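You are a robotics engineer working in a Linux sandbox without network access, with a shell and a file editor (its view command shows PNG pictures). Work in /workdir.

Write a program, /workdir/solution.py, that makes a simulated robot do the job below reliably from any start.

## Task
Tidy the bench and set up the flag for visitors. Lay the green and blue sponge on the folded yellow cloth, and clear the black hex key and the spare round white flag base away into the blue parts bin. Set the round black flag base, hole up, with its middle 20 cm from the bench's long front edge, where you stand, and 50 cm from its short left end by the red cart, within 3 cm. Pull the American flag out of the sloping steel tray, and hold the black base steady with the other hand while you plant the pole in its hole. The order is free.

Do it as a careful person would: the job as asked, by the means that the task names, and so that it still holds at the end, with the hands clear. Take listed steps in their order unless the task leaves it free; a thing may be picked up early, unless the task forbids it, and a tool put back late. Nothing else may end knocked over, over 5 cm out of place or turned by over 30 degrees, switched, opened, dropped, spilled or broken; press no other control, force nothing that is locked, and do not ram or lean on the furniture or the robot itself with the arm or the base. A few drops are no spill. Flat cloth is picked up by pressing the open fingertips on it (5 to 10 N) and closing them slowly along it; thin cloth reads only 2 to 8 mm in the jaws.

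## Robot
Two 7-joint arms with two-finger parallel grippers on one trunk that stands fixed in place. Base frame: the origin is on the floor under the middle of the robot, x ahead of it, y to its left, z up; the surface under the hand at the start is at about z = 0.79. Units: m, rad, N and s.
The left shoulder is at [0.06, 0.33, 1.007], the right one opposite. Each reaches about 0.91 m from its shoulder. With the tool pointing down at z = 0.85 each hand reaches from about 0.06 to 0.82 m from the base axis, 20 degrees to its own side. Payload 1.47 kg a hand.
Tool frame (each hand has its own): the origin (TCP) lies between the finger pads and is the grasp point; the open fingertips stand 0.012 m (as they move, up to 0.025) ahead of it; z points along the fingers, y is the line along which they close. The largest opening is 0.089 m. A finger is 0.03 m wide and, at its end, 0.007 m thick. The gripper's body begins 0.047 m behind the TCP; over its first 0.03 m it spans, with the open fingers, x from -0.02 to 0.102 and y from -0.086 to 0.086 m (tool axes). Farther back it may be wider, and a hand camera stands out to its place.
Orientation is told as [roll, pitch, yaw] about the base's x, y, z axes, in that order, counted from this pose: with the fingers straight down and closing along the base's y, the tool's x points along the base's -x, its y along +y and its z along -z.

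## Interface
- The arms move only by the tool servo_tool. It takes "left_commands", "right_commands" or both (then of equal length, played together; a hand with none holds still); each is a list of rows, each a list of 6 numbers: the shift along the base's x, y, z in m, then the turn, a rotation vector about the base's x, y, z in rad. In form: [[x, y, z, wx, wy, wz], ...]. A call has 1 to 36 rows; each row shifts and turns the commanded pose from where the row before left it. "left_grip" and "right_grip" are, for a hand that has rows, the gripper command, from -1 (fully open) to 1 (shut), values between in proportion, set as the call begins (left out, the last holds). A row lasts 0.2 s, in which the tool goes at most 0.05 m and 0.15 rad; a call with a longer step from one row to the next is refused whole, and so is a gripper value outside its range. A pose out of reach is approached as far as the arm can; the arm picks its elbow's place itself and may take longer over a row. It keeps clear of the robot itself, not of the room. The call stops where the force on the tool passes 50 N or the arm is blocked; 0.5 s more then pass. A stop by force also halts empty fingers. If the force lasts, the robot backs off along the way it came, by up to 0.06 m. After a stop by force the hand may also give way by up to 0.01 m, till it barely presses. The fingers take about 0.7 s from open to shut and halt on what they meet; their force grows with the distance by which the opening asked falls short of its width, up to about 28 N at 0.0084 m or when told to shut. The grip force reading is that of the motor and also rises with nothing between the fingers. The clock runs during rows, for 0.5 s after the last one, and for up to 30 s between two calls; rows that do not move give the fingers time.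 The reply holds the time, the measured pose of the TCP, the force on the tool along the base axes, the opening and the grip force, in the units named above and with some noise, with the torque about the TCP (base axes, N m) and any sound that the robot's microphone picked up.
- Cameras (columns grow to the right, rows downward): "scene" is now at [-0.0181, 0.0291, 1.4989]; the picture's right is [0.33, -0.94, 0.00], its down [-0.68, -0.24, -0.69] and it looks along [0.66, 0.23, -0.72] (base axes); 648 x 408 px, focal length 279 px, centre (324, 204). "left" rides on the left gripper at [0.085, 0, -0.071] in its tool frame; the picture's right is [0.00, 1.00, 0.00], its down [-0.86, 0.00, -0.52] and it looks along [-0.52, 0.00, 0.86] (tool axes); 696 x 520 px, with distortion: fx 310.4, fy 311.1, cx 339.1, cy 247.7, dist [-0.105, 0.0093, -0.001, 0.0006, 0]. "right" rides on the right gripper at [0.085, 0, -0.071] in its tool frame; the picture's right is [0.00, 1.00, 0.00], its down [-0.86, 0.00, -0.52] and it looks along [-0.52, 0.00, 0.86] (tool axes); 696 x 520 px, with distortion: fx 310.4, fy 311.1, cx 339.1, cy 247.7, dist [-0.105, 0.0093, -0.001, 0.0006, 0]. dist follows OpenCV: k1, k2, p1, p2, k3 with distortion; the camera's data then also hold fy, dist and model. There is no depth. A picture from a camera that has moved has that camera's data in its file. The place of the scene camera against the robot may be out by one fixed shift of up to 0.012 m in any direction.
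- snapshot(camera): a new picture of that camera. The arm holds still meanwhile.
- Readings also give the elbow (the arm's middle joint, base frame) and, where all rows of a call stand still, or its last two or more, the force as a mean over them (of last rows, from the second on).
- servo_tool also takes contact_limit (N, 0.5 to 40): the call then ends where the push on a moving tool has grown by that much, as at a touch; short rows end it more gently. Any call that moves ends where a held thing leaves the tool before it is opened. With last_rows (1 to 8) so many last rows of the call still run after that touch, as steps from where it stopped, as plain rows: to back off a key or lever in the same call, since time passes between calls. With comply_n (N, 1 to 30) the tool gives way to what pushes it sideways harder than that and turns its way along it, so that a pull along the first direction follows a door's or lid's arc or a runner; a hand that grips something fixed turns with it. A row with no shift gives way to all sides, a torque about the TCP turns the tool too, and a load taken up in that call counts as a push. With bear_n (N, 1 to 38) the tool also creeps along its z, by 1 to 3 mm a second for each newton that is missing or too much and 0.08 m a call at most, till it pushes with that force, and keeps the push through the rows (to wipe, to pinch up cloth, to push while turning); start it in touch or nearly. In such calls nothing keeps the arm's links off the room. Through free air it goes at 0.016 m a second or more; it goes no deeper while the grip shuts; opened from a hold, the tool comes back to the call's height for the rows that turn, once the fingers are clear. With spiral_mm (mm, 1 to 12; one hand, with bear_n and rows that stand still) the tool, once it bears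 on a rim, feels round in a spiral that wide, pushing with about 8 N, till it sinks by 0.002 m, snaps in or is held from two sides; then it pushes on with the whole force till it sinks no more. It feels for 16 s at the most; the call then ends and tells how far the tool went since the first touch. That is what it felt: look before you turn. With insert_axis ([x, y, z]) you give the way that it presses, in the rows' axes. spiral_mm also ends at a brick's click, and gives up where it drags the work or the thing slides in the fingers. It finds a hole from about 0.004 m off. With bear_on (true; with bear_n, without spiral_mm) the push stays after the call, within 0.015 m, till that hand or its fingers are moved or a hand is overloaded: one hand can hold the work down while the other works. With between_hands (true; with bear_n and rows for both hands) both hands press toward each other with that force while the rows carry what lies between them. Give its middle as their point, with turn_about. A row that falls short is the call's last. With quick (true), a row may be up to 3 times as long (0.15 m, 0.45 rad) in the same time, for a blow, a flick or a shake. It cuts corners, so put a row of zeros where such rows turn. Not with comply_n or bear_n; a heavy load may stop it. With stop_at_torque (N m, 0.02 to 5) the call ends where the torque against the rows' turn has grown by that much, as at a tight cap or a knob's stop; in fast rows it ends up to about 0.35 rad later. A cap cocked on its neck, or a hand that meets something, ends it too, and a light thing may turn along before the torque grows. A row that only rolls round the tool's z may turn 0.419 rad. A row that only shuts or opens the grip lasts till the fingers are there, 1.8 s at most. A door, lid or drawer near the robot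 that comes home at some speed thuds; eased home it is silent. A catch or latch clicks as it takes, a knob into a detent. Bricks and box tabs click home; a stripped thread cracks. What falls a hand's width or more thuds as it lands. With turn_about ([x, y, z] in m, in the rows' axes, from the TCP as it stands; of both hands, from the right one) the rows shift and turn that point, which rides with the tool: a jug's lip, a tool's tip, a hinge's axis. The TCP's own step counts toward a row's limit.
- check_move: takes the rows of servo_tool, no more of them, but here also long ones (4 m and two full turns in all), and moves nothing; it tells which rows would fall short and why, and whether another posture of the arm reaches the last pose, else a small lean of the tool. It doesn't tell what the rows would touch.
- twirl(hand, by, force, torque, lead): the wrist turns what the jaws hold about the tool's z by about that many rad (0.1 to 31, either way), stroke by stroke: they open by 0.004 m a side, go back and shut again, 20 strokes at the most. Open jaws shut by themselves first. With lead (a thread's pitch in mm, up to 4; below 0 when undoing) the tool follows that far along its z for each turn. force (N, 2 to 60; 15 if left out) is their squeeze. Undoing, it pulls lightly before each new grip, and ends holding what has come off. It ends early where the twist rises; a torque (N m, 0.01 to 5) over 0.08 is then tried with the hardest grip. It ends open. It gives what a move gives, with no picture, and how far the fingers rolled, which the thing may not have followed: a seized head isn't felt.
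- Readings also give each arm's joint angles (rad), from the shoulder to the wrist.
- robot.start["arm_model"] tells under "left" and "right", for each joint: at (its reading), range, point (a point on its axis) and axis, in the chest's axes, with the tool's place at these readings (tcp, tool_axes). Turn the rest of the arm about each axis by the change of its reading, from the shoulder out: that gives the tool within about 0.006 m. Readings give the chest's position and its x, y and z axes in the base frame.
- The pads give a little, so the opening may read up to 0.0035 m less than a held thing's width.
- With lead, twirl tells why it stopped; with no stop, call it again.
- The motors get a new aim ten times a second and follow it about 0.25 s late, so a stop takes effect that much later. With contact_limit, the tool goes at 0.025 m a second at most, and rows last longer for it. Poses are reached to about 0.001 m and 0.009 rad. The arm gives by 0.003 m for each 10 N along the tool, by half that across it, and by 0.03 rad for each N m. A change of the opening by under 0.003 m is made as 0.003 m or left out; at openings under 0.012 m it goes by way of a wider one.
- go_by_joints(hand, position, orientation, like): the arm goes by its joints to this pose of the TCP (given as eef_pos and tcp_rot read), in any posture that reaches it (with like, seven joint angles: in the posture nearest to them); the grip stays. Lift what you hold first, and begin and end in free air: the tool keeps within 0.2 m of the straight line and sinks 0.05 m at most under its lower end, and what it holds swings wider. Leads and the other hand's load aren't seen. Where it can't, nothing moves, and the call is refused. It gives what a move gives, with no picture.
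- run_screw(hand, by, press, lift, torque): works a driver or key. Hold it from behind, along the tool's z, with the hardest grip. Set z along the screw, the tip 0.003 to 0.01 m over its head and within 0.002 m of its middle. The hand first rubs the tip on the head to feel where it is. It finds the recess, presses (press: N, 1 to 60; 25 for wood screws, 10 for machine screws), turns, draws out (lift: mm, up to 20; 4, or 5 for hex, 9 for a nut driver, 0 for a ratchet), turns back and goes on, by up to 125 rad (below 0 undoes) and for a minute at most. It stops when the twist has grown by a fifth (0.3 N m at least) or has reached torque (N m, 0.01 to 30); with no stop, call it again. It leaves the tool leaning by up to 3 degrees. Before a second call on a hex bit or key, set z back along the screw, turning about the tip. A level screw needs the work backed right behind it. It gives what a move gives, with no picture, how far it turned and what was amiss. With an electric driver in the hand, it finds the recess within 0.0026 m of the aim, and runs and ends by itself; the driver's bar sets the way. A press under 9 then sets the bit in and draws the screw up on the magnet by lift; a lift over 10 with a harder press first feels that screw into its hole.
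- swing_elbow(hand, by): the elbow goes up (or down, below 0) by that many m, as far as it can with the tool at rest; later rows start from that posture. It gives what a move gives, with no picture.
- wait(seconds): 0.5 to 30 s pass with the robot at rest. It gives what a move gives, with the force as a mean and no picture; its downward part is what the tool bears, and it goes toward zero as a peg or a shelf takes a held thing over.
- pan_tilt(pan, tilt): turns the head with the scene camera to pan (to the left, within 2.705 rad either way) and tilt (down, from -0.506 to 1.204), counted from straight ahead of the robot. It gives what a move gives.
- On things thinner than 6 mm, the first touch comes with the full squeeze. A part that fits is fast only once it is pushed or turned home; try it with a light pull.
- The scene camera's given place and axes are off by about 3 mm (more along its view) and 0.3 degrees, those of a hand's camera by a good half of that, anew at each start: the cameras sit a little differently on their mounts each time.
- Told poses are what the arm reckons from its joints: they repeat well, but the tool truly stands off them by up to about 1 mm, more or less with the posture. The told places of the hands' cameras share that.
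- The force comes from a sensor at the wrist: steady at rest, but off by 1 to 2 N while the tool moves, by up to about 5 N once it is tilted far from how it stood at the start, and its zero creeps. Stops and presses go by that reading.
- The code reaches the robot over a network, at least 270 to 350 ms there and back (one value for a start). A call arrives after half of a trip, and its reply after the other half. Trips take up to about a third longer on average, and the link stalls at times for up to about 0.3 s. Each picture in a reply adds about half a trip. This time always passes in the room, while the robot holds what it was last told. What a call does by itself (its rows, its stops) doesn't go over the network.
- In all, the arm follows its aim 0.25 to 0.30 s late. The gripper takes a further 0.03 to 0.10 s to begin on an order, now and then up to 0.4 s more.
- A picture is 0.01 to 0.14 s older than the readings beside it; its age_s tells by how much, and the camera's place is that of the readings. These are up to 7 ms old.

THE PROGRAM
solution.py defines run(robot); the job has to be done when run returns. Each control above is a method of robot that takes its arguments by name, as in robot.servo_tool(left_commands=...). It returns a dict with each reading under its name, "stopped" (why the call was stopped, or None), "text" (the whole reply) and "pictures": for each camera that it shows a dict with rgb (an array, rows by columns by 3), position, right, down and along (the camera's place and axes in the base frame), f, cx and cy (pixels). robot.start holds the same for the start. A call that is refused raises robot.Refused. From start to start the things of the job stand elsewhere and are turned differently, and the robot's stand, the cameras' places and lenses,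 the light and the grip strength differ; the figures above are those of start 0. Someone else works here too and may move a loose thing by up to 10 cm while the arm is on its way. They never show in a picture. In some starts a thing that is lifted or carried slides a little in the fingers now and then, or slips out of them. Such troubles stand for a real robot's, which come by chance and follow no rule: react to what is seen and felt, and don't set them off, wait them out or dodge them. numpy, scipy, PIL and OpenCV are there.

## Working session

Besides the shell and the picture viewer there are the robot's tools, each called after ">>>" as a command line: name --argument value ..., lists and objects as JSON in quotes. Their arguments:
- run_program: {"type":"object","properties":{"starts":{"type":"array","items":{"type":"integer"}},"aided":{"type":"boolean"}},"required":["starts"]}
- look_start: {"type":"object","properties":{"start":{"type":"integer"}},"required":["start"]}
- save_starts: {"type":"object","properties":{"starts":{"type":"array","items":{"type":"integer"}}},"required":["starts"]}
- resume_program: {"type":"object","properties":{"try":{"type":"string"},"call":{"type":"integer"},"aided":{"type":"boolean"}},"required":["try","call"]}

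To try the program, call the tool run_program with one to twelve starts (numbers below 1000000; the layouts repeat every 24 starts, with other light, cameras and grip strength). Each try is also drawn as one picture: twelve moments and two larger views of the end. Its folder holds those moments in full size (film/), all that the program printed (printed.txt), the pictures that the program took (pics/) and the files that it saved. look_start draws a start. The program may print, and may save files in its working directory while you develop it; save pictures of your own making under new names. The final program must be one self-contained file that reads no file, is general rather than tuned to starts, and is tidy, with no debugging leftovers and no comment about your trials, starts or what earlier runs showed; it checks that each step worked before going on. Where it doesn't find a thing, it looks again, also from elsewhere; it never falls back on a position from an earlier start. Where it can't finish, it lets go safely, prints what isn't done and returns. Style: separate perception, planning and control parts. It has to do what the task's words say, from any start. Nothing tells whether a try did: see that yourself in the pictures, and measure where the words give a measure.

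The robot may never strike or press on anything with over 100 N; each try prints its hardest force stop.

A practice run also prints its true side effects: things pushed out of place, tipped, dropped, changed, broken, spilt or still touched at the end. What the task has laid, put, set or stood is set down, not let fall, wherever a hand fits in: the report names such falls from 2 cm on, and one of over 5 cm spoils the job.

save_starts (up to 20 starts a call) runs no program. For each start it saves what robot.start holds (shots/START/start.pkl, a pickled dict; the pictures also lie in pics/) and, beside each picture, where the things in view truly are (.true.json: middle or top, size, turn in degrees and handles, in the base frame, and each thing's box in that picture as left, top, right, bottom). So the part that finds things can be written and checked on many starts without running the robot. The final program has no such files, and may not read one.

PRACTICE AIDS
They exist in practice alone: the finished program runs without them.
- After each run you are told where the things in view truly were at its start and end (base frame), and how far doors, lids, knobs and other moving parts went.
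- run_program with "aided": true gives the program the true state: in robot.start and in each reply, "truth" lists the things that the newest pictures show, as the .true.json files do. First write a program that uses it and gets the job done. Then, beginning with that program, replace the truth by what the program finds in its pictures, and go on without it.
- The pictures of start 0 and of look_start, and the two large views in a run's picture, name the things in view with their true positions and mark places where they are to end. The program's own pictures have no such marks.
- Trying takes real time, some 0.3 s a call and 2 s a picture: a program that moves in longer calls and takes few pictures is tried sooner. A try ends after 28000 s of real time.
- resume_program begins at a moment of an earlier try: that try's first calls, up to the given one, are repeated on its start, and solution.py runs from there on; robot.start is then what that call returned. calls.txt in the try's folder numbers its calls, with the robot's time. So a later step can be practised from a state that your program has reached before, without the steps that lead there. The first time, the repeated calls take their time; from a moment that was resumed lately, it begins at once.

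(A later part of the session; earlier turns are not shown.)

```bash
cd /workdir; cat src/p4_control.py; sed -n 1,330p src/p5_job.py
```

```text
# ======================================================================================
# Control
# ======================================================================================

class Mishap(Exception):
    """A step did not end as it should."""


class Refusal(Mishap):
    """The robot would not make a move."""


class Slip(Mishap):
    """A hand lost what it held."""


class Body:
    """The robot's controls, with its latest readings and what each hand holds."""

    def __init__(self, robot):
        self.robot, self.readings = robot, robot.start
        self.arms = {side: Arm(robot.start, side) for side in SIDES}
        self.holds = dict.fromkeys(SIDES)

    def call(self, control, **arguments):
        """Runs one of the robot's controls, and checks that what was held is still held."""
        try:
            reply = getattr(self.robot, control)(**arguments)
        except self.robot.Refused as refusal:
            dev_log("REFUSED", control, refusal)  #DEV
            raise Refusal(f"a move was refused ({refusal})") from refusal
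        if "left_eef_pos" in reply:
            self.readings = reply
        dev_call(self, control, arguments, reply)  #DEV
        for side in SIDES:
            if self.holds[side] and not self.grips(side):
                self.holds[side] = None
                raise Slip(f"the {side} hand lost what it held")
        return reply

    def reading(self, side, name):
        return np.array(self.readings[f"{side}_{name}"], float)

    def joints(self, side):
        return self.reading(side, "joint angles")

    def width(self, side):
        return float(self.reading(side, "width"))

    def grips(self, side):
        return self.width(side) > 0.0015 and self.reading(side, "grip_force") > 1.5

    def pose(self, side):
        axes = Rotation.from_euler("xyz", self.reading(side, "tcp_rot")).as_matrix() @ TOOL_DOWN
        return self.reading(side, "eef_pos"), axes

    def hand(self, side):
        hold = self.holds[side]
        return Hand(self.width(side), hold.spheres()) if hold else Hand(self.width(side))

    def spheres(self, side):
        return whole_arm(self.arms[side], self.hand(side), self.joints(side), *self.pose(side))

    def own_hand(self, camera):
        """Spheres of the hand on which a camera rides."""
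        opening = self.width(camera)
        return carry(np.vstack([finger_spheres(opening), palm_spheres(opening)[:-2]]), *self.pose(camera))

    def in_the_way(self, camera):
        """Spheres of the robot that may hide things from a camera."""
        spheres = [self.own_hand(side) if side == camera else self.spheres(side) for side in SIDES]
        return np.vstack(spheres) + (0, 0, 0, 0.003)

    def picture(self, camera):
        return self.call("snapshot", camera=camera)["pictures"][camera]

    def trace(self, side, points, axes, step, limit=None):
        """Moves the tool straight from pose to pose; with a limit, only till it touches. True if it got through."""
        poses, rows = [self.pose(side), *zip(points, axes)], []
        for (start, start_axes), (end, end_axes) in zip(poses, poses[1:]):
            shift, spin = end - start, turn_between(start_axes, end_axes)
            count = int(np.ceil(max(np.linalg.norm(shift) / step, np.linalg.norm(spin) / 0.07, 1)))
            rows += [(np.r_[shift, spin] / count).tolist()] * count
        guard = {} if limit is None else {"contact_limit": limit}
        return not any(self.call("servo_tool", **{f"{side}_commands": rows[i:i + 36]}, **guard)["stopped"]
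                       for i in range(0, len(rows), 36))

    def glide(self, side, point, axes=None, step=0.03, limit=None):
        return self.trace(side, [point], [self.pose(side)[1] if axes is None else axes], step, limit)

    def shift(self, side, by, **how):
        return self.glide(side, self.pose(side)[0] + by, **how)

    def grip(self, side, opening):
        """Drives the fingers toward an opening."""
        command = float(np.clip(1 - 2 * opening / FULL_OPENING, -1, 1))
        self.call("servo_tool", **{f"{side}_commands": [[0.0] * 6] * 4, f"{side}_grip": command})

    def let_go(self, side, opening):
        self.holds[side] = None
        self.grip(side, opening)

    def hop(self, side, joints):
        """Goes to a posture by the joints; where that is refused, in halves and at last by the tool."""
        (point,), (axes,) = self.arms[side].pose(joints)
        angles = Rotation.from_matrix(axes @ TOOL_DOWN).as_euler("xyz")
        try:
            arrived = not self.call("go_by_joints", hand=side, position=point.tolist(),
                                    orientation=angles.tolist(), like=joints.tolist())["stopped"]
        except Refusal:
            if np.abs(joints - self.joints(side)).max() > 0.3:
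                self.hop(side, (joints + self.joints(side)) / 2)
                return self.hop(side, joints)
            arrived = self.glide(side, point, axes, step=0.015)
        if not arrived or np.abs(self.joints(side) - joints).max() > 0.5:
            raise Mishap(f"the {side} arm did not get where it was sent")
        return None

    def follow(self, side, path):
        """Goes through the postures of a path."""
        for joints in split_path(self.arms[side], path):
            self.hop(side, joints)
# ======================================================================================
# The job
# ======================================================================================

WORDS = {"sponge": "the sponge", "cloth": "the cloth", "bin": "the parts bin", "key": "the hex key",
         "white": "the white base", "black": "the black base", "flag": "the flag"}
TASKS = {"sponge": "laying the sponge on the cloth", "key": "putting the hex key in the bin",
         "white": "putting the white base in the bin", "black": "setting the black base in its place",
         "flag": "planting the flag"}
RESTS_ON = {"sponge": ("cloth",), "key": (), "white": ("key",), "black": ()}
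LOOKOUTS = ((0.42, -0.68), (0.28, -0.28), (0.22, -0.58), (0.50, -0.42), (0.38, -0.10), (0.15, -0.85))
ALL_ROUND = np.arange(12) * np.pi / 6


def other(side):
    return SIDES[1 - SIDES.index(side)]


class Worker:
    """Looking and getting about."""

    def __init__(self, robot):
        self.body = Body(robot)
        self.scene = None
        self.start = robot.start
        self.failed = []

    def free_hands(self):
        return [side for side in SIDES if self.body.holds[side] is None]

    def balanced(self, view):
        return view.balance(lambda points: on_top(self.scene.bench, points, 0.01))

    def view(self, camera, picture=None):
        """A view of the bench, without what the robot, its load and the tray hide."""
        view = View(picture or self.body.picture(camera), self.body.in_the_way(camera), self.scene.tray)
        if isinstance(self.body.holds.get(camera), Hold):
            view.hide(carry(self.body.holds[camera].spheres(), *self.body.pose(camera)) + (0, 0, 0, 0.008))
        return self.balanced(view)

    def room(self, side, without=(), alone=False):
        spheres = np.zeros((0, 4)) if alone else self.body.spheres(other(side)) + (0, 0, 0, 0.005)
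        return Room(self.scene.solids(without), spheres)

    def stances(self, side, hand, room, options, thorough=False):
        """The options that can be taken, the best first; those like a failed one count as worse."""
        options = [replace(o, cost=o.cost + 1.5 * sum(o.is_like(f) for f in self.failed)) for o in options]
        return settle(self.body.arms[side], hand, room, options, thorough)

    def travel(self, side, joints):
        arm, now = self.body.arms[side], self.body.joints(side)
        points, axes = arm.pose(np.array([now, joints]))
        if (np.abs(joints - now).max() < 0.2 and np.linalg.norm(points[0] - points[1]) < 0.002
                and np.abs(axes[0] - axes[1]).max() < 0.01):
            return
        path = find_path(arm, self.body.hand(side), self.room(side), now, joints)
        if path is None:
            raise Mishap(f"there is no free way for the {side} arm")
        self.body.follow(side, path)

    def rise(self, side):
        """Takes a hand that is down at the bench up into free air."""
        point, axes = self.body.pose(side)
        height = BENCH_Z + 0.14 - point[2]
        if height > 0.015:
            self.body.shift(side, way_up(self.body.hand(side), self.room(side), point, axes, height), step=0.005, limit=6)

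    def park(self, side):
        self.travel(side, parking_joints(self.body.arms[side]))

    def aim(self, target, sides, bearings=ALL_ROUND, pitches=(-8, 10, 30, 50), distance=0.36):
        """Brings one of the hands' cameras to bear on a point. Tells which, or None if none can."""
        choices = []
        for side in sides:
            options = viewing_options(target, distance, bearings, pitches, self.room(side, ("flag",), True))
            choices += [(stance.cost + 0.15 * np.abs(stance.joints - self.body.joints(side)).max(), side, stance)
                        for stance in self.stances(side, self.body.hand(side), self.room(side, alone=True), options)]
        if not choices:
            return None
        _, side, stance = min(choices, key=lambda choice: choice[0])
        self.park(other(side))
        self.travel(side, stance.joints)
        return side

    def notice(self, names, views, area=None):
        """Updates the places of those of the things that the views show, and names them."""
        seen = []
        for name in FINDERS:
            if name in names:
                place = self.scene.find(name, views, area)
                dev_seen(self, name, place)  #DEV
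                if place:
                    self.scene.places[name] = place
                    seen.append(name)
        return seen

    def review_supports(self, view):
        """Updates the places of the cloth and the bin, if a view shows them whole or shows them gone."""
        for name in SUPPORTS.keys() & self.scene.places.keys():
            place = self.scene.find(name, [view], around(self.scene.places[name].point, 0.17))
            if place and (place.quality > 0.9 or self.scene.is_gone(name, view)):
                dev_seen(self, name, place)  #DEV
                self.scene.places[name] = place

    def search(self, name, near=None):
        """Looks for a thing near a point, then all over the bench and from several sides."""
        self.scene.places.pop(name, None)
        targets = ([] if near is None else [near]) + [self.scene.bench.to_base((*spot, 0)) for spot in LOOKOUTS]
        for bearings, target in itertools.product((ALL_ROUND, (0.9, 1.4), (-0.9, -1.4)), targets):
            side = self.aim(target, self.free_hands(), bearings)
            if side:
                view = self.view(side)
                self.review_supports(view)
                if self.notice([name], [view]):
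                    return
        raise Mishap(f"{WORDS[name]} was not found")

    def bench_from(self, pictures):
        views = [View(picture, self.body.in_the_way(camera)) for camera, picture in pictures.items()]
        return find_bench([view.balance(lambda p: (np.abs(p[..., 0] - 0.56) < 0.14) & (np.abs(p[..., 1]) < 0.4))
                           for view in views])

    def survey(self):
        """Finds the bench and what is on it."""
        pictures = {side: self.start["pictures"][side] for side in SIDES}
        bench = self.bench_from(pictures)
        for pan in (0.5, 0.1, 0.9):
            if bench is None:
                self.body.call("pan_tilt", pan=pan, tilt=0.95)
                bench = self.bench_from({camera: self.body.picture(camera) for camera in ("scene", *SIDES)})
        if bench is None:
            raise Mishap("the bench was not found")
        self.scene = Scene(bench)
        dev_bench(self)  #DEV
        self.notice(FINDERS, [self.view(side, picture) for side, picture in pictures.items()])
        for side in sorted(SIDES, key=lambda s: -abs(self.body.pose(s)[0][1])):
            self.park(side)
        for spot in LOOKOUTS[:2]:
            missing = [name for name in FINDERS if name not in self.scene.places]
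            side = missing and self.aim(bench.to_base((*spot, 0)), SIDES)
            if side:
                self.notice(missing, [self.view(side)])


class Tidier(Worker):
    """Taking things and setting them down."""

    def targets(self, name):
        if HOMES[name] is None:
            return spots_near(self.scene.goal(), 0.012, 1.0)
        home = self.scene.places[HOMES[name]]
        if name == "sponge":
            return spots_near(home.point + UP * CLOTH[2], 0.015, 0.5)
        return spots_in_bin(name, home)

    def free_spots(self, name):
        return clear_spots(self.scene.bench, self.room("left", (name,), True), self.scene.goal())

    def settings(self, side, hold, targets, joints):
        """The stances that set a load down at the targets; those far from the posture `joints` count as worse."""
        hand = Hand(jaws_for(hold.name, hold.place).release, hold.spheres())
        room = self.room(side, (hold.name, *RESTS_ON[hold.name]), True)
        return sorted((replace(setting, cost=setting.cost + 0.2 * np.abs(setting.working_joints - joints).max())
                       for setting in self.stances(side, hand, room, hold.setting_options(targets))),
                      key=lambda setting: setting.cost)

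    def choose(self, name, targets):
        """The cost, the hand and the grasp with which a thing is best brought to one of the targets."""
        place = self.scene.places[name]
        hand, options = Hand(jaws_for(name, place).meet), grasp_options(name, place)
        plans = []
        for side in self.free_hands():
            for grasp in distinct(self.stances(side, hand, self.room(side, (name,), True), options, True))[:24]:
                if plans and grasp.cost + 0.3 > min(plan[0] for plan in plans):
                    break
                settings = self.settings(side, Hold(name, place, grasp.point, grasp.axes), targets, grasp.working_joints)
                if settings:
                    plans.append((grasp.cost + settings[0].cost, side, grasp))
        return min(plans, key=lambda plan: plan[0], default=None)

    def plan_move(self, name, may_relay):
        """The hand and the grasp for a thing, and whether it goes by way of a free spot; None if there are none."""
        direct = self.choose(name, self.targets(name))
        if may_relay and (direct is None or direct[0] > 5.5):
            relay = self.choose(name, self.free_spots(name))
            if relay and (direct is None or relay[0] + 2 < direct[0]):
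                return *relay[1:], True
        return direct and (*direct[1:], False)

    def check_place(self, side, name, stance):
        """Looks at the thing that a stance is meant for. Gives the stance, corrected, or None if it has moved."""
        planned, view = self.scene.places[name], self.view(side)
        if self.notice([name], [view], around(planned.point, 0.05 if name == "sponge" else 0.03)):
            return follow_thing(name, stance, planned, self.scene.places[name])
        if not self.scene.is_gone(name, view):
            return stance
        if not self.notice([name], [view]):
            self.search(name, planned.point)
        return None

    def take(self, side, name, grasp):
        """Picks a thing up. False if it is no longer where the grasp was planned."""
        body, jaws = self.body, jaws_for(name, self.scene.places[name])
        self.park(other(side))
        body.grip(side, jaws.meet)
        self.travel(side, grasp.joints)
        grasp = self.check_place(side, name, grasp)
        if grasp is None:
            return False
        body.glide(side, grasp.point + grasp.back, grasp.axes)
        down = body.glide(side, grasp.point + UP * 0.005 * (name == "key"), step=0.004, limit=4)
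        if down and not self.scene.is_gone(name, self.view(side)):
            if name == "key":
                body.glide(side, grasp.point - UP * 0.005, step=0.001, limit=3)
                body.shift(side, -UP * 0.0012)
            body.grip(side, jaws.squeeze)
            if body.grips(side) and body.width(side) < jaws.widest:
                body.holds[side] = Hold(name, self.scene.places.pop(name), *body.pose(side))
                body.shift(side, grasp.back * 0.012 / grasp.back[2], step=0.004)
                return True
            body.grip(side, jaws.meet)
        self.failed.append(grasp)
        body.glide(side, grasp.point + grasp.back)
        if not self.notice([name], [self.view(side)]):
            self.search(name, grasp.point)
        return False

    def carry(self, side, targets):
        """Takes what a hand holds to over one of the targets, low above the bench where it can. Tells the setting."""
        body, arm, hold = self.body, self.body.arms[side], self.body.holds[side]
        settings = self.settings(side, hold, targets, body.joints(side))
        if not settings:
            raise Mishap(f"there is no room to set {WORDS[hold.name]} down")
        self.park(other(side))
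        room, floor = self.room(side), hold.point[2] - hold.place.point[2] + BENCH_Z
        for setting in distinct(settings)[:6] if body.pose(side)[0][2] < floor + 0.13 else ():
            route = setting.cost < settings[0].cost + 1.5 and low_route(
                arm, body.hand(side), room, self.scene.bench, body.pose(side), setting, floor)
            dev_log("route", route and np.round((route[0][:, 2] - floor) * 100).astype(int))  #DEV
            if route and can_follow(arm, self.room(side, ("trunk",)), body.joints(side), *route):
                dev_plan(hold.name + " low", side, setting)  #DEV
                if body.trace(side, *route, 0.011) and np.linalg.norm(body.pose(side)[0] - route[0][-1]) < 0.008:
                    dev_log("arrived at", body.joints(side).round(2))  #DEV
                    return setting
                break
        dev_plan(hold.name + " HIGH", side, settings[0])  #DEV
        self.rise(side)
        self.travel(side, settings[0].joints)
        return settings[0]

    def lower(self, side, setting):
        """Lowers what a hand holds till it rests, and lets go. False if it meets something on the way."""
        body, hold = self.body, self.body.holds[side]
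        body.glide(side, np.r_[setting.point[:2], body.pose(side)[0][2]], setting.axes)
        if body.glide(side, setting.point + UP * 0.025, step=0.004, limit=4):
            body.glide(side, setting.point - UP * 0.006, step=0.0015, limit=2.5)
        height = body.pose(side)[0][2] - setting.point[2]
        dev_log("set down at", round(height, 4))  #DEV
        if height < 0.021:
            body.let_go(side, jaws_for(hold.name, hold.place).release)
            body.shift(side, UP * 0.03, step=0.01)
        body.glide(side, setting.point + setting.back)
        return body.holds[side] is None

    def put(self, side, relay):
        """Sets down what a hand holds, where it belongs or on a free spot, and looks where it lies."""
        hold = self.body.holds[side]
        name, home = hold.name, None if relay else HOMES[hold.name]
        for _ in range(4):
            setting = self.carry(side, self.free_spots(name) if relay else self.targets(name))
            if home is None or not self.scene.is_gone(home, self.view(side)):
                if self.lower(side, setting):
                    return self.check_setting(side, hold, setting.target, home)
                self.failed.append(setting)
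            if home:
                self.rise(side)
                self.search(home, setting.target.point)
        raise Mishap(f"{WORDS[name]} could not be set down")

    def check_setting(self, side, hold, target, home):
        """Finds a thing that was just let go. Low in the bin it may be out of sight."""
        view = self.view(side)
        stayed = home is None or not self.scene.is_gone(home, view)
        if not stayed:
            self.search(home, target.point)
        if stayed and self.notice([hold.name], [view], around(target.point, 0.06)):
            return
        if stayed and home == "bin":
            self.scene.places[hold.name] = replace(target, form=hold.place.form)
        else:
            self.search(hold.name, target.point)

    def clear_hands(self):
        """After a mishap: sets down what is held and raises the hands off the bench."""
        for side in SIDES:
            if isinstance(self.body.holds[side], Hold):
                self.put(side, relay=True)
            if self.body.holds[side] is None and self.body.width(side) < 0.01:
                self.body.grip(side, 0.02)
            self.rise(side)

    def bring(self, name):
        """Brings a thing to where it belongs, even if it is moved or slips. If it fell there, it is set down anew."""
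        last_seen, fell, relays, dead_ends = None, False, 0, 0
        for _ in range(10):
            for needed in filter(None, (HOMES[name], name)):
                if needed not in self.scene.places:
                    self.search(needed, last_seen)
            home = self.scene.is_home(name)
            plan = (fell or not home) and self.plan_move(name, relays < 2 and not home)
            if home and not plan:
                return
            if not plan:
                dead_ends += 1
                if dead_ends > 1:
                    raise Mishap(f"no hand can get at {WORDS[name]}")
                self.search(name, self.scene.places[name].point)
                continue
            (side, grasp, relay), fell = plan, False
            dev_plan(name, side, grasp, relay)  #DEV
            try:
                if self.take(side, name, grasp):
                    relays += relay
                    self.put(side, relay)
            except Mishap as mishap:
                print(f"With {WORDS[name]}: {mishap}.")
                last_seen, fell = np.r_[self.body.pose(side)[0][:2], BENCH_Z], isinstance(mishap, Slip)
                self.failed.append(grasp)
                self.clear_hands()
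        raise Mishap("too many tries failed")
```

```bash
cd /workdir; sed -n 330,600p src/p5_job.py
```

```text
        raise Mishap("too many tries failed")


class Planter(Tidier):
    """Taking the flag with the left hand, and planting it while the right one holds the base."""

    def close_view(self, side):
        """A view for the pole, which stands in front of everything but the camera's own hand."""
        return self.balanced(View(self.body.picture(side), self.body.own_hand(side)))

    def find_flag(self):
        """The pole in the tray, from two views at least half a radian apart."""
        guess, planes = self.scene.upright_in_tray(), []
        for bearing in (-0.75, -0.1, 0.35, -1.05, -0.4, 0.6):
            if self.aim(guess.at(0.09), ["left"], [bearing], (54, 45, 62), 0.27):
                plane = sight_pole(self.close_view("left"), guess, (0.03, 0.15), 0.09, 0.25)
                partners = [known for known in planes if plane is not None and abs(known[:3] @ plane[:3]) < 0.88]
                if partners:
                    return pole_in([partners[-1], plane], guess)
                planes += [] if plane is None else [plane]
        raise Mishap("the flag was not found in the tray")

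    def pull_flag(self):
        body = self.body
        body.grip("left", POLE_OPENING)
        pole = self.find_flag()
        dev_pole("in tray", pole)  #DEV
        grasps = self.stances("left", Hand(POLE_OPENING), self.room("left", ("flag",)), pole_options(pole))
        if not grasps:
            raise Mishap("the flag is out of reach")
        grasp = grasps[0]
        dev_plan("pole", "left", grasp)  #DEV
        self.scene.flag_solids = flag_parts(pole, self.scene.bench.yaw)
        self.travel("left", grasp.joints)
        plane = sight_pole(self.close_view("left"), pole, (0.04, 0.14), 0.012, 0.08)
        if plane is None:
            raise Mishap("the pole is not where it seemed to be")
        seen = pole_in([plane], pole)
        if body.glide("left", grasp.point + seen.at(POLE_GRIP) - pole.at(POLE_GRIP), step=0.004, limit=3):
            body.grip("left", 0.0)
            if body.grips("left") and body.width("left") < 0.009:
                body.holds["left"] = seen.into(*body.pose("left"))
                if body.shift("left", seen.axis * 0.06, step=0.004, limit=12):
                    self.scene.flag_solids = []
                    body.shift("left", -0.08 * heading(self.scene.bench.yaw), step=0.02)
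                    return
        self.failed.append(grasp)
        body.let_go("left", POLE_OPENING)
        body.shift("left", grasp.back, step=0.01)
        raise Mishap("the pole could not be pulled out")

    def plan_planting(self):
        """A stance for each hand at the base, clear of one another."""
        place, held, arm = self.scene.places["black"], self.body.holds["left"], self.body.arms["right"]
        hand = Hand(self.body.width("left"), held.spheres()[5:])
        plans = []
        for steadying in self.stances("right", Hand(BASE_OPENING), self.room("right", ("black",), True),
                                      steadying_options(place), True):
            if plans and steadying.cost > min(plan[0] for plan in plans):
                break
            right = whole_arm(arm, Hand(2 * BOSS_RADIUS), steadying.working_joints, steadying.point, steadying.axes)
            options = planting_options(held, self.body.pose("left")[1], place, steadying.target)
            plantings = self.stances("left", hand, Room(self.scene.solids(("black",)), right), options)
            plans += [(steadying.cost + planting.cost, steadying, planting) for planting in plantings[:1]]
        if not plans:
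            raise Mishap("the hands can't both get at the base")
        return min(plans, key=lambda plan: plan[0])[1:]

    def held_pole(self):
        return self.body.holds["left"].out_of(*self.body.pose("left"))

    def note_pole(self, pole):
        dev_pole("held", pole)  #DEV
        self.body.holds["left"] = pole.into(*self.body.pose("left"))

    def measure_pole(self, reach, lean):
        """Corrects how the pole lies in the left hand, from a view of each hand's camera."""
        guess = self.held_pole()
        planes = [sight_pole(self.close_view(side), guess, (0.004, 0.07), reach, lean) for side in SIDES]
        if any(plane is None for plane in planes):
            raise Mishap("the pole was not seen in the hand")
        self.note_pole(pole_in(planes, guess))

    def steady_base(self, steadying):
        """Takes hold of the base, and on the way measures the pole that hovers over it."""
        body = self.body
        body.grip("right", BASE_OPENING)
        self.travel("right", steadying.joints)
        steadying = self.check_place("right", "black", steadying)
        if steadying is None or not self.scene.is_home("black"):
            raise Mishap("the black base has moved")
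        self.move_tip(self.scene.places["black"].point + UP * (BOSS_HEIGHT + HOVER), step=0.015)
        self.measure_pole(0.03, 0.35)
        if body.glide("right", steadying.point, step=0.004, limit=4):
            body.grip("right", 0.0)
            if 0.012 < body.width("right") < 0.03:
                return
        self.failed.append(steadying)
        raise Mishap("the black base could not be held")

    def sight_mouth(self, planting):
        """Draws the pole back till the left camera has its tip and the base in view. Tells where the hole opens."""
        self.body.glide("left", planting.point + planting.back, step=0.015)
        place = self.scene.places["black"]
        views = [self.view("left"), self.close_view("right")]
        for _ in range(2):
            place.point = nearest_in([sight_base(view, place) for view in views], place.point)
        dev_seen(self, "black", place)  #DEV
        self.note_pole(with_tip(views[0], self.held_pole()))
        return place.point + UP * BOSS_HEIGHT

    def move_tip(self, point, **how):
        """Brings the pole's tip to a point, with the pole upright."""
        held, axes = self.body.holds["left"], self.body.pose("left")[1]
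        axes = align(axes @ held.axis, UP) @ axes
        return self.body.glide("left", point - axes @ held.tip, axes, **how)

    def feel_for_hole(self, mouth):
        """Taps the pole lightly round the hole's likely place till it goes in. Tells the height of the rim."""
        guess, rim, doubt = HoleGuess(), mouth[2], 0.008
        for _ in range(12):
            self.move_tip(np.r_[mouth[:2] + guess.best(), rim + doubt], step=0.002)
            self.body.shift("left", -UP * (2 * doubt + 0.003), step=0.001, limit=2)
            tip = self.held_pole().tip
            dev_log("tap", (tip - mouth) * 1e3)  #DEV
            if tip[2] < rim - doubt:
                return rim
            guess.rule_out((tip - mouth)[:2])
            rim, doubt = tip[2], 0.003
            self.body.shift("left", UP * doubt)
        return None

    def insert(self, planting):
        """Lines the pole up over the hole by both cameras, and pushes it home."""
        for _ in range(3):
            mouth = self.sight_mouth(planting)
            self.move_tip(mouth + UP * HOVER, step=0.015)
            if not self.move_tip(mouth + UP * 0.011, step=0.004, limit=3):
                break
            self.measure_pole(0.008, 0.12)
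            rim = self.feel_for_hole(mouth)
            if rim is not None:
                home = not self.body.shift("left", -UP * HOLE_DEPTH, step=0.0015, limit=5)
                dev_log("depth", rim - self.held_pole().tip[2], home)  #DEV
                if home and rim - self.held_pole().tip[2] > 0.7 * HOLE_DEPTH:
                    return
            self.raise_pole(planting)
        raise Mishap("the pole did not go into the hole")

    def raise_pole(self, planting):
        rise = (planting.point + planting.back - self.body.pose("left")[0])[2]
        self.body.shift("left", UP * max(rise, 0), step=0.005)

    def leave_base(self, steadying):
        self.body.grip("right", BASE_OPENING)
        self.body.shift("right", steadying.back * (0.4, 0.4, 0.15), step=0.005)
        self.body.glide("right", steadying.point + steadying.back, step=0.015)

    def plant(self):
        """Plants the held flag in the base and lets go of both."""
        body = self.body
        steadying, planting = self.plan_planting()
        dev_plan("steady", "right", steadying)  #DEV
        dev_plan("plant", "left", planting)  #DEV
        self.park("right")
        self.travel("left", planting.joints)
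        try:
            self.steady_base(steadying)
            self.insert(planting)
            pole, ahead = self.held_pole(), unit(body.pose("left")[1][:, 2] * (1, 1, 0))
            body.let_go("left", POLE_OPENING)
            body.shift("left", -0.05 * ahead + 0.03 * UP, step=0.008)
            self.scene.flag_solids = flag_parts(pole, np.arctan2(ahead[1], ahead[0]))
        finally:
            if body.holds["left"]:
                self.raise_pole(planting)
            if body.pose("right")[0][2] < steadying.point[2] + 0.06:
                self.leave_base(steadying)

    def flag_stands(self):
        """Whether both hands' cameras, from where they are, see the pole upright on the base."""
        upright = Pole(self.scene.places["black"].point + UP * (BOSS_HEIGHT - HOLE_DEPTH), UP)
        planes = [sight_pole(self.close_view(side), upright, (0.035, 0.12), 0.012, 0.1) for side in SIDES]
        return all(plane is not None for plane in planes)

    def set_up_flag(self):
        for _ in range(6):
            self.bring("black")
            try:
                if self.body.holds["left"] is None:
                    self.pull_flag()
                self.plant()
                if self.flag_stands():
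                    return
            except Mishap as mishap:
                print(f"With the flag: {mishap}.")
        raise Mishap("too many tries failed")


class Job(Planter):
    """The whole job, and what is left undone of it."""

    def __init__(self, robot):
        super().__init__(robot)
        self.undone = dict.fromkeys(TASKS, "it was not begun")

    def attempt(self, names):
        """Does those of these tasks that are still to do; a failed one doesn't stop the others."""
        for name in filter(self.undone.__contains__, names):
            try:
                self.set_up_flag() if name == "flag" else self.bring(name)
                del self.undone[name]
            except Mishap as mishap:
                self.undone[name] = str(mishap)
                self.make_safe()

    def make_safe(self):
        """Frees the hands and takes them away from the bench, as far as that can be done."""
        for step in (self.clear_hands, lambda: self.park("right"), lambda: self.park("left")):
            try:
                step()
            except Mishap as mishap:
                print(f"In clearing the hands: {mishap}.")

    def work(self):
        self.survey()
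        self.attempt(("sponge", "key", "black", "key", "white", "sponge", "key", "black"))
        self.attempt(("flag",))
        self.make_safe()


def run(robot):
    job = Job(robot)
    try:
        job.work()
    except Mishap as mishap:
        print(f"Stopped: {mishap}.")
    for name, why in job.undone.items():
        print(f"Not done: {TASKS[name]} ({why}).")
    if not job.undone:
        print("The bench is tidy and the flag stands.")
```

```bash
cd /workdir; sed -n 1,330p src/p2_perception.py
```

```text
# ======================================================================================
# Perception
# ======================================================================================

class View:
    """One picture with its camera, and which of its pixels nothing is known to hide."""
    COARSE = 4

    def __init__(self, picture, spheres=(), solids=()):
        self.rgb = np.asarray(picture["rgb"], np.float32)
        self.position = np.asarray(picture["position"], float)
        u, _, vt = np.linalg.svd(np.array([picture[k] for k in ("right", "down", "along")], float))
        self.axes = u @ vt
        self.focal = np.array([picture["f"], picture.get("fy", picture["f"])], float)
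        self.centre = np.array([picture["cx"], picture["cy"]], float) - 0.5
        self.dist = np.array(picture.get("dist", np.zeros(5)), float)
        rows, cols = (np.arange(n // self.COARSE) * self.COARSE + 1.5 for n in self.rgb.shape[:2])
        self.coarse_rays = self.rays(np.stack(np.meshgrid(cols, rows), -1))
        self.clear = np.ones(self.coarse_rays.shape[:2], bool)
        self.hide(spheres, solids)
        self.tone, self.glare = None, None

    def distort(self, xy):
        k1, k2, p1, p2, k3 = self.dist
        x, y = xy[..., 0], xy[..., 1]
        r2 = x * x + y * y
        gain = 1 + r2 * (k1 + r2 * (k2 + r2 * k3))
        return np.stack([x * gain + 2 * p1 * x * y + p2 * (r2 + 2 * x * x),
                         y * gain + p1 * (r2 + 2 * y * y) + 2 * p2 * x * y], -1)

    def rays(self, pixels):
        seen = (np.asarray(pixels, float) - self.centre) / self.focal
        xy = seen.copy()
        for _ in range(15):
            xy += seen - self.distort(xy)
        return unit(np.concatenate([xy, np.ones_like(xy[..., :1])], -1) @ self.axes)

    def project(self, points):
        local = (np.asarray(points, float) - self.position) @ self.axes.T
        xy = np.clip(local[..., :2] / np.maximum(local[..., 2:], 1e-3), -3, 3)
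        pixels = self.distort(xy) * self.focal + self.centre
        return np.where(local[..., 2:] > 1e-3, pixels, -1e3)

    def cast(self, points, z):
        """Where the lines of sight through these points meet the level z."""
        sight = np.asarray(points, float) - self.position
        return self.position + sight * (z - self.position[2]) / np.minimum(sight[..., 2:], -1e-4)

    def hide(self, spheres=(), solids=()):
        for sphere in spheres:
            to = sphere[:3] - self.position
            if to @ to > sphere[3] ** 2:
                self.clear &= self.coarse_rays @ to < np.sqrt(to @ to - sphere[3] ** 2)
        for planes in solids:
            rate = self.coarse_rays @ planes[:, :3].T + 1e-9
            hit = -(planes[:, :3] @ self.position + planes[:, 3]) / rate
            enter = np.where(rate < 0, hit, 0).max(-1)
            self.clear &= enter > np.where(rate > 0, hit, np.inf).min(-1)

    def behind(self, solids):
        """A copy in which these solids, too, hide what lies behind them."""
        other = copy.copy(self)
        other.clear = self.clear.copy()
        other.hide(solids=solids)
        return other

    def balance(self, on_bench):
        """Sets tone: log brightness, redness and blueness of each pixel against the bench;
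        and glare: the brightness from which on a pixel is washed out."""
        tone = np.log(self.rgb + 8)
        tone = np.stack([tone.mean(-1), tone[..., 0] - tone[..., 1], tone[..., 2] - tone[..., 1]], -1)
        small = cv2.resize(tone, self.clear.shape[::-1], interpolation=cv2.INTER_AREA)
        grey = (self.clear & (np.abs(small[..., 1] - 0.02) < 0.16) & (np.abs(small[..., 2] + 0.08) < 0.2)
                & (small[..., 0] < np.log(185)))
        top = grey & on_bench(self.cast(self.position + self.coarse_rays, BENCH_Z))
        chosen = top if top.sum() > 150 else grey
        neutral = np.median(small[chosen], axis=0) if chosen.any() else np.float32((4.6, 0, -0.08))
        self.tone, self.glare = tone - neutral, np.log(230) - neutral[0]
        return self

    def sample(self, points):
        """Tone at a sheet (rows, columns, 3) of points, and which of them are in sight."""
        pixels = self.project(points).astype(np.float32)
        tone = cv2.remap(self.tone, pixels, None, cv2.INTER_LINEAR, borderMode=cv2.BORDER_REPLICATE)
        clear = cv2.remap(self.clear.astype(np.uint8), (pixels - 1.5) / self.COARSE, None, cv2.INTER_NEAREST)
        return tone, clear > 0

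    def sees(self, points):
        return float(self.sample(np.reshape(points, (1, -1, 3)))[1].mean())


class Sheet:
    """A picture laid onto a plane, whose two axes run along the rows and the columns."""

    def __init__(self, view, corner, axes, size, step):
        self.view, self.corner, self.axes, self.step = view, corner, np.array(axes, float), step
        rows, cols = (np.arange(0, length, step) for length in size)
        self.points = corner + rows[:, None, None] * self.axes[0] + cols[None, :, None] * self.axes[1]
        tone, self.clear = view.sample(self.points)
        self.light, self.red, self.blue = (np.ascontiguousarray(tone[..., i]) for i in range(3))
        self.tint = cv2.blur(self.blue - self.red, (3, 3))

    @classmethod
    def level(cls, view, area, z, step):
        """The level z over an area, without the parts that are seen too flatly."""
        sheet = cls(view, np.r_[area[0][:2], z], np.eye(3)[:2], area[1][:2] - area[0][:2], step)
        sheet.clear &= unit(view.position - sheet.points)[..., 2] > 0.3
        return sheet

    @classmethod
    def facing(cls, view, middle, along, size, step):
        """A plane through a point that holds the direction `along` and faces the camera."""
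        axes = np.array([unit(along), unit(np.cross(along, middle - view.position))])
        return cls(view, middle - np.array(size) / 2 @ axes, axes, size, step)

    def cells(self, points):
        """Row and column in which points appear."""
        normal = np.cross(*self.axes)
        depth = (self.corner - self.view.position) @ normal
        sight = np.asarray(points, float) - self.view.position
        hits = self.view.position + sight / np.maximum(sight @ normal / depth, 0.05)[..., None]
        return (hits - self.corner) @ self.axes.T / self.step

    def read(self, layer, points):
        """Interpolated values of a layer of a level sheet, at any array of x and y."""
        cells = ((points - self.corner[:2]) / self.step).astype(np.float32)
        flat = cells.reshape(-1, 2)[:, ::-1]
        padded = np.pad(flat, ((0, -len(flat) % 1024), (0, 0))).reshape(-1, 1024, 2)
        values = cv2.remap(layer.astype(np.float32), padded, None, cv2.INTER_LINEAR, borderValue=np.nan)
        return values.ravel()[:len(flat)].reshape(cells.shape[:-1])

    def outline(self, parts):
        """Mask of what the convex parts cover."""
        mask = np.zeros(self.clear.shape, np.uint8)
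        for part in parts:
            cells = np.clip(self.cells(part)[:, ::-1], -3000, 3000)
            cv2.fillConvexPoly(mask, cv2.convexHull(np.round(cells * 16).astype(np.int32)), 1, shift=4)
        return mask > 0

    def blobs(self, mask, least_area):
        """Middles of the patches of a mask, the largest first."""
        mask = cv2.morphologyEx(mask.astype(np.uint8), cv2.MORPH_OPEN, np.ones((3, 3), np.uint8))
        _, _, stats, middles = cv2.connectedComponentsWithStats(mask)
        order = 1 + np.argsort(-stats[1:, cv2.CC_STAT_AREA])
        return [self.corner + middles[i][::-1] * self.step @ self.axes for i in order
                if stats[i, cv2.CC_STAT_AREA] * self.step ** 2 >= least_area]

    def over(self, bench, margin=0.0):
        """Which cells have the bench's top behind them."""
        return on_top(bench, self.view.cast(self.points, BENCH_Z), margin)


def around(point, reach):
    return np.asarray(point[:2]) - reach, np.asarray(point[:2]) + reach


def widen(area, by):
    return area[0] - by, area[1] + by


def within(area, points):
    return np.all((points[..., :2] >= area[0]) & (points[..., :2] <= area[1]), -1)


def ramp(values, low, high):
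    return np.clip((values - low) / (high - low), 0, 1)


def mean_seen(values, least):
    """Mean along the last axis of the values that aren't nan, filled up with zeros to the least count."""
    return np.nansum(values, -1) / np.maximum(np.isfinite(values).sum(-1), least)


def climb(score, start, steps, halvings, moves=25):
    """Pattern search for the highest score."""
    best, steps = np.array(start, float), np.array(steps, float)
    top = score(best)
    for _ in range(halvings + 1):
        for _ in range(moves):
            tries = best + np.vstack([np.diag(steps), -np.diag(steps)])
            scores = [score(t) for t in tries]
            if max(scores) <= top:
                break
            best, top = tries[int(np.argmax(scores))], max(scores)
        steps /= 2
    return best, top


def on_top(bench, points, margin=0.0):
    local = bench.to_local(points)
    return ((local[..., 0] > margin) & (local[..., 0] < BENCH_DEPTH - margin)
            & (local[..., 1] < -margin) & (local[..., 1] > margin - BENCH_LENGTH))


def work_area(bench):
    corners = bench.to_base(box((-0.07, 0.74), (0.07, -1.0), (0,)))
    return corners.min(0)[:2], corners.max(0)[:2]


def find_bench(views):
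    """The bench's front left corner and its turn, from where its grey top gives way to floor."""
    sheets = [Sheet.level(view, np.array([(0.0, -0.7), (1.0, 1.15)]), BENCH_Z, 0.002) for view in views]
    rims = []
    for sheet in sheets:
        red, blue = (cv2.blur(layer, (3, 3)) for layer in (sheet.red, sheet.blue))
        top = (np.abs(red) < 0.09) & (np.abs(blue) < 0.12) & (np.abs(sheet.light) < 0.6) & sheet.clear
        rims.append((sheet, top, ((blue > 0.2) | (red > 0.3)) & sheet.clear))

    def edge_points(outward):
        shift = tuple(int(n) for n in -np.array(outward))
        found = []
        for sheet, top, beyond in rims:
            inside = np.all([np.roll(top, [-k * n for n in shift], (0, 1)) for k in (4, 8, 14, 22)], 0)
            outside = np.all([np.roll(beyond, [k * n for n in shift], (0, 1)) for k in (1, 3, 5)], 0)
            found.append(sheet.points[inside & outside & ~beyond][:, :2])
        return np.vstack(found)

    def strongest_line(points, angles):
        bins = np.arange(-1.5, 1.5, 0.002)
        votes = [np.convolve(np.histogram(points @ heading(a)[:2], bins)[0], np.ones(5), "same") for a in angles]
        i, j = np.unravel_index(np.argmax(votes), np.shape(votes))
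        offsets = points @ heading(angles[i])[:2]
        near = np.abs(offsets - bins[j]) < 0.008
        return angles[i], offsets[near]

    yaw, front = strongest_line(edge_points((-1, 0)), np.radians(np.arange(-20, 20.1, 0.25)))
    _, left = strongest_line(edge_points((0, 1)), [yaw + np.pi / 2])
    if len(front) < 100 or len(left) < 50:
        return None
    corner = (np.median(front) + 0.002) * heading(yaw) + (np.median(left) - 0.002) * heading(yaw + np.pi / 2)
    return Place(corner + UP * BENCH_Z, yaw)


def is_yellow(sheet):
    washed_out = (sheet.blue < -0.08) & (sheet.light > sheet.view.glare - 0.2)
    strong = (sheet.blue < -0.6) | (sheet.blue < -0.2) & (sheet.light > 0.15)
    return (strong | washed_out) & (sheet.red < -0.25 * sheet.blue - 0.03) & (sheet.red > -0.3)


def is_wood(sheet):
    return (sheet.blue < -0.14) & (sheet.red > -0.1 * sheet.blue) & (sheet.red < 0.55) & (sheet.light > -0.35)


def is_slate(sheet):
    return (cv2.blur(sheet.blue - 0.3 * sheet.light, (3, 3)) > 0.1) & (sheet.blue < 0.3) & (sheet.red > -0.15)


def is_green(sheet):
    return (sheet.red < -0.17) & (sheet.blue < 0.08)


def is_blue(sheet):
    return (sheet.blue > 0.25) & (sheet.red < -0.12)


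def is_sponge(sheet):
    return is_green(sheet) | (sheet.red < -0.2)


def plain_votes(colour):
    return lambda sheet, bench: colour(sheet) * 2.0 - 1


def cloth_votes(sheet, bench):
    return np.where(is_yellow(sheet), 1.0, is_sponge(sheet) * sheet.over(bench) - 1.0)


def bin_votes(sheet, bench):
    carpet = ~sheet.over(bench, 0.004) & is_blue(sheet) & (sheet.blue < 0.56)
    return np.where(carpet | (sheet.light > 0.55), 0.0, is_blue(sheet) * 2.0 - 1)


def sponge_votes(sheet, bench):
    carpet = ~sheet.over(bench, 0.004) & is_blue(sheet)
    return np.where(carpet, 0.0, is_sponge(sheet) * 2.0 - 1)


@dataclass
class ColouredFinder:
    """Finds a thing by laying its outline on votes: 1 for it, -1 against it, 0 unknown."""
    colour: object
    votes: object
    shapes: dict
    least_area: float
    yaws: object
    least_quality: float
    least_rating: float = 0.6

    def fit(self, view, bench, start, yaws, step):
        """The best place near `start`; its quality is the agreement, given with the share in sight."""
        parts = self.shapes[start.form]
        corners = np.vstack(parts)
        middle = start.point + UP * corners[:, 2].max() / 2
        size = 2 * np.linalg.norm(corners, axis=1).max() + 0.1
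        sheet = Sheet.facing(view, middle, np.cross(middle - view.position, view.axes[0]), (size, size), 0.0015)
        votes = self.votes(sheet, bench) * sheet.clear

        def place_at(state):
            return replace(start, point=np.r_[state[:2], start.point[2]], yaw=state[2])

        def mask(state):
            return sheet.outline([place_at(state).to_base(part) for part in parts])

        def score(state):
            return float(votes[mask(state)].sum())

        states = sorted(((*start.point[:2], yaw) for yaw in yaws), key=score, reverse=True)
        fits = [climb(score, state, (step, step, 12 * step), 3, 25 if len(yaws) > 1 else 1) for state in states[:4]]
        state = max(fits, key=lambda fit: fit[1])[0]
        inside = mask(state)
        rim = (cv2.dilate(inside.astype(np.uint8), np.ones((13, 13), np.uint8)) > 0) & ~inside
        agree, against = (votes[inside] > 0).sum(), (votes[inside] < 0).sum() + (votes[rim] > 0).sum()
        in_sight = (votes[inside] != 0).mean() if inside.any() else 0.0
        return replace(place_at(state), quality=agree / max(agree + against, 1)), in_sight

    def find(self, view, bench, area, z):
        height = np.vstack(next(iter(self.shapes.values())))[:, 2].max()
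        sheet = Sheet.level(view, area, z + height / 2, 0.003)
        best = None
        for seed in sheet.blobs(self.colour(sheet) & sheet.clear & sheet.over(bench), self.least_area)[:3]:
            for rank, form in enumerate(self.shapes):
                place, in_sight = self.fit(view, bench, Place(np.r_[seed[:2], z], form=form),
                                           bench.yaw + np.array(self.yaws), 0.008)
                place.quality *= min(1.0, 1.3 * in_sight) - 0.05 * bool(rank)
                if best is None or place.quality > best.quality:
                    best = place
                if place.quality > 0.85:
                    break
        return best
```

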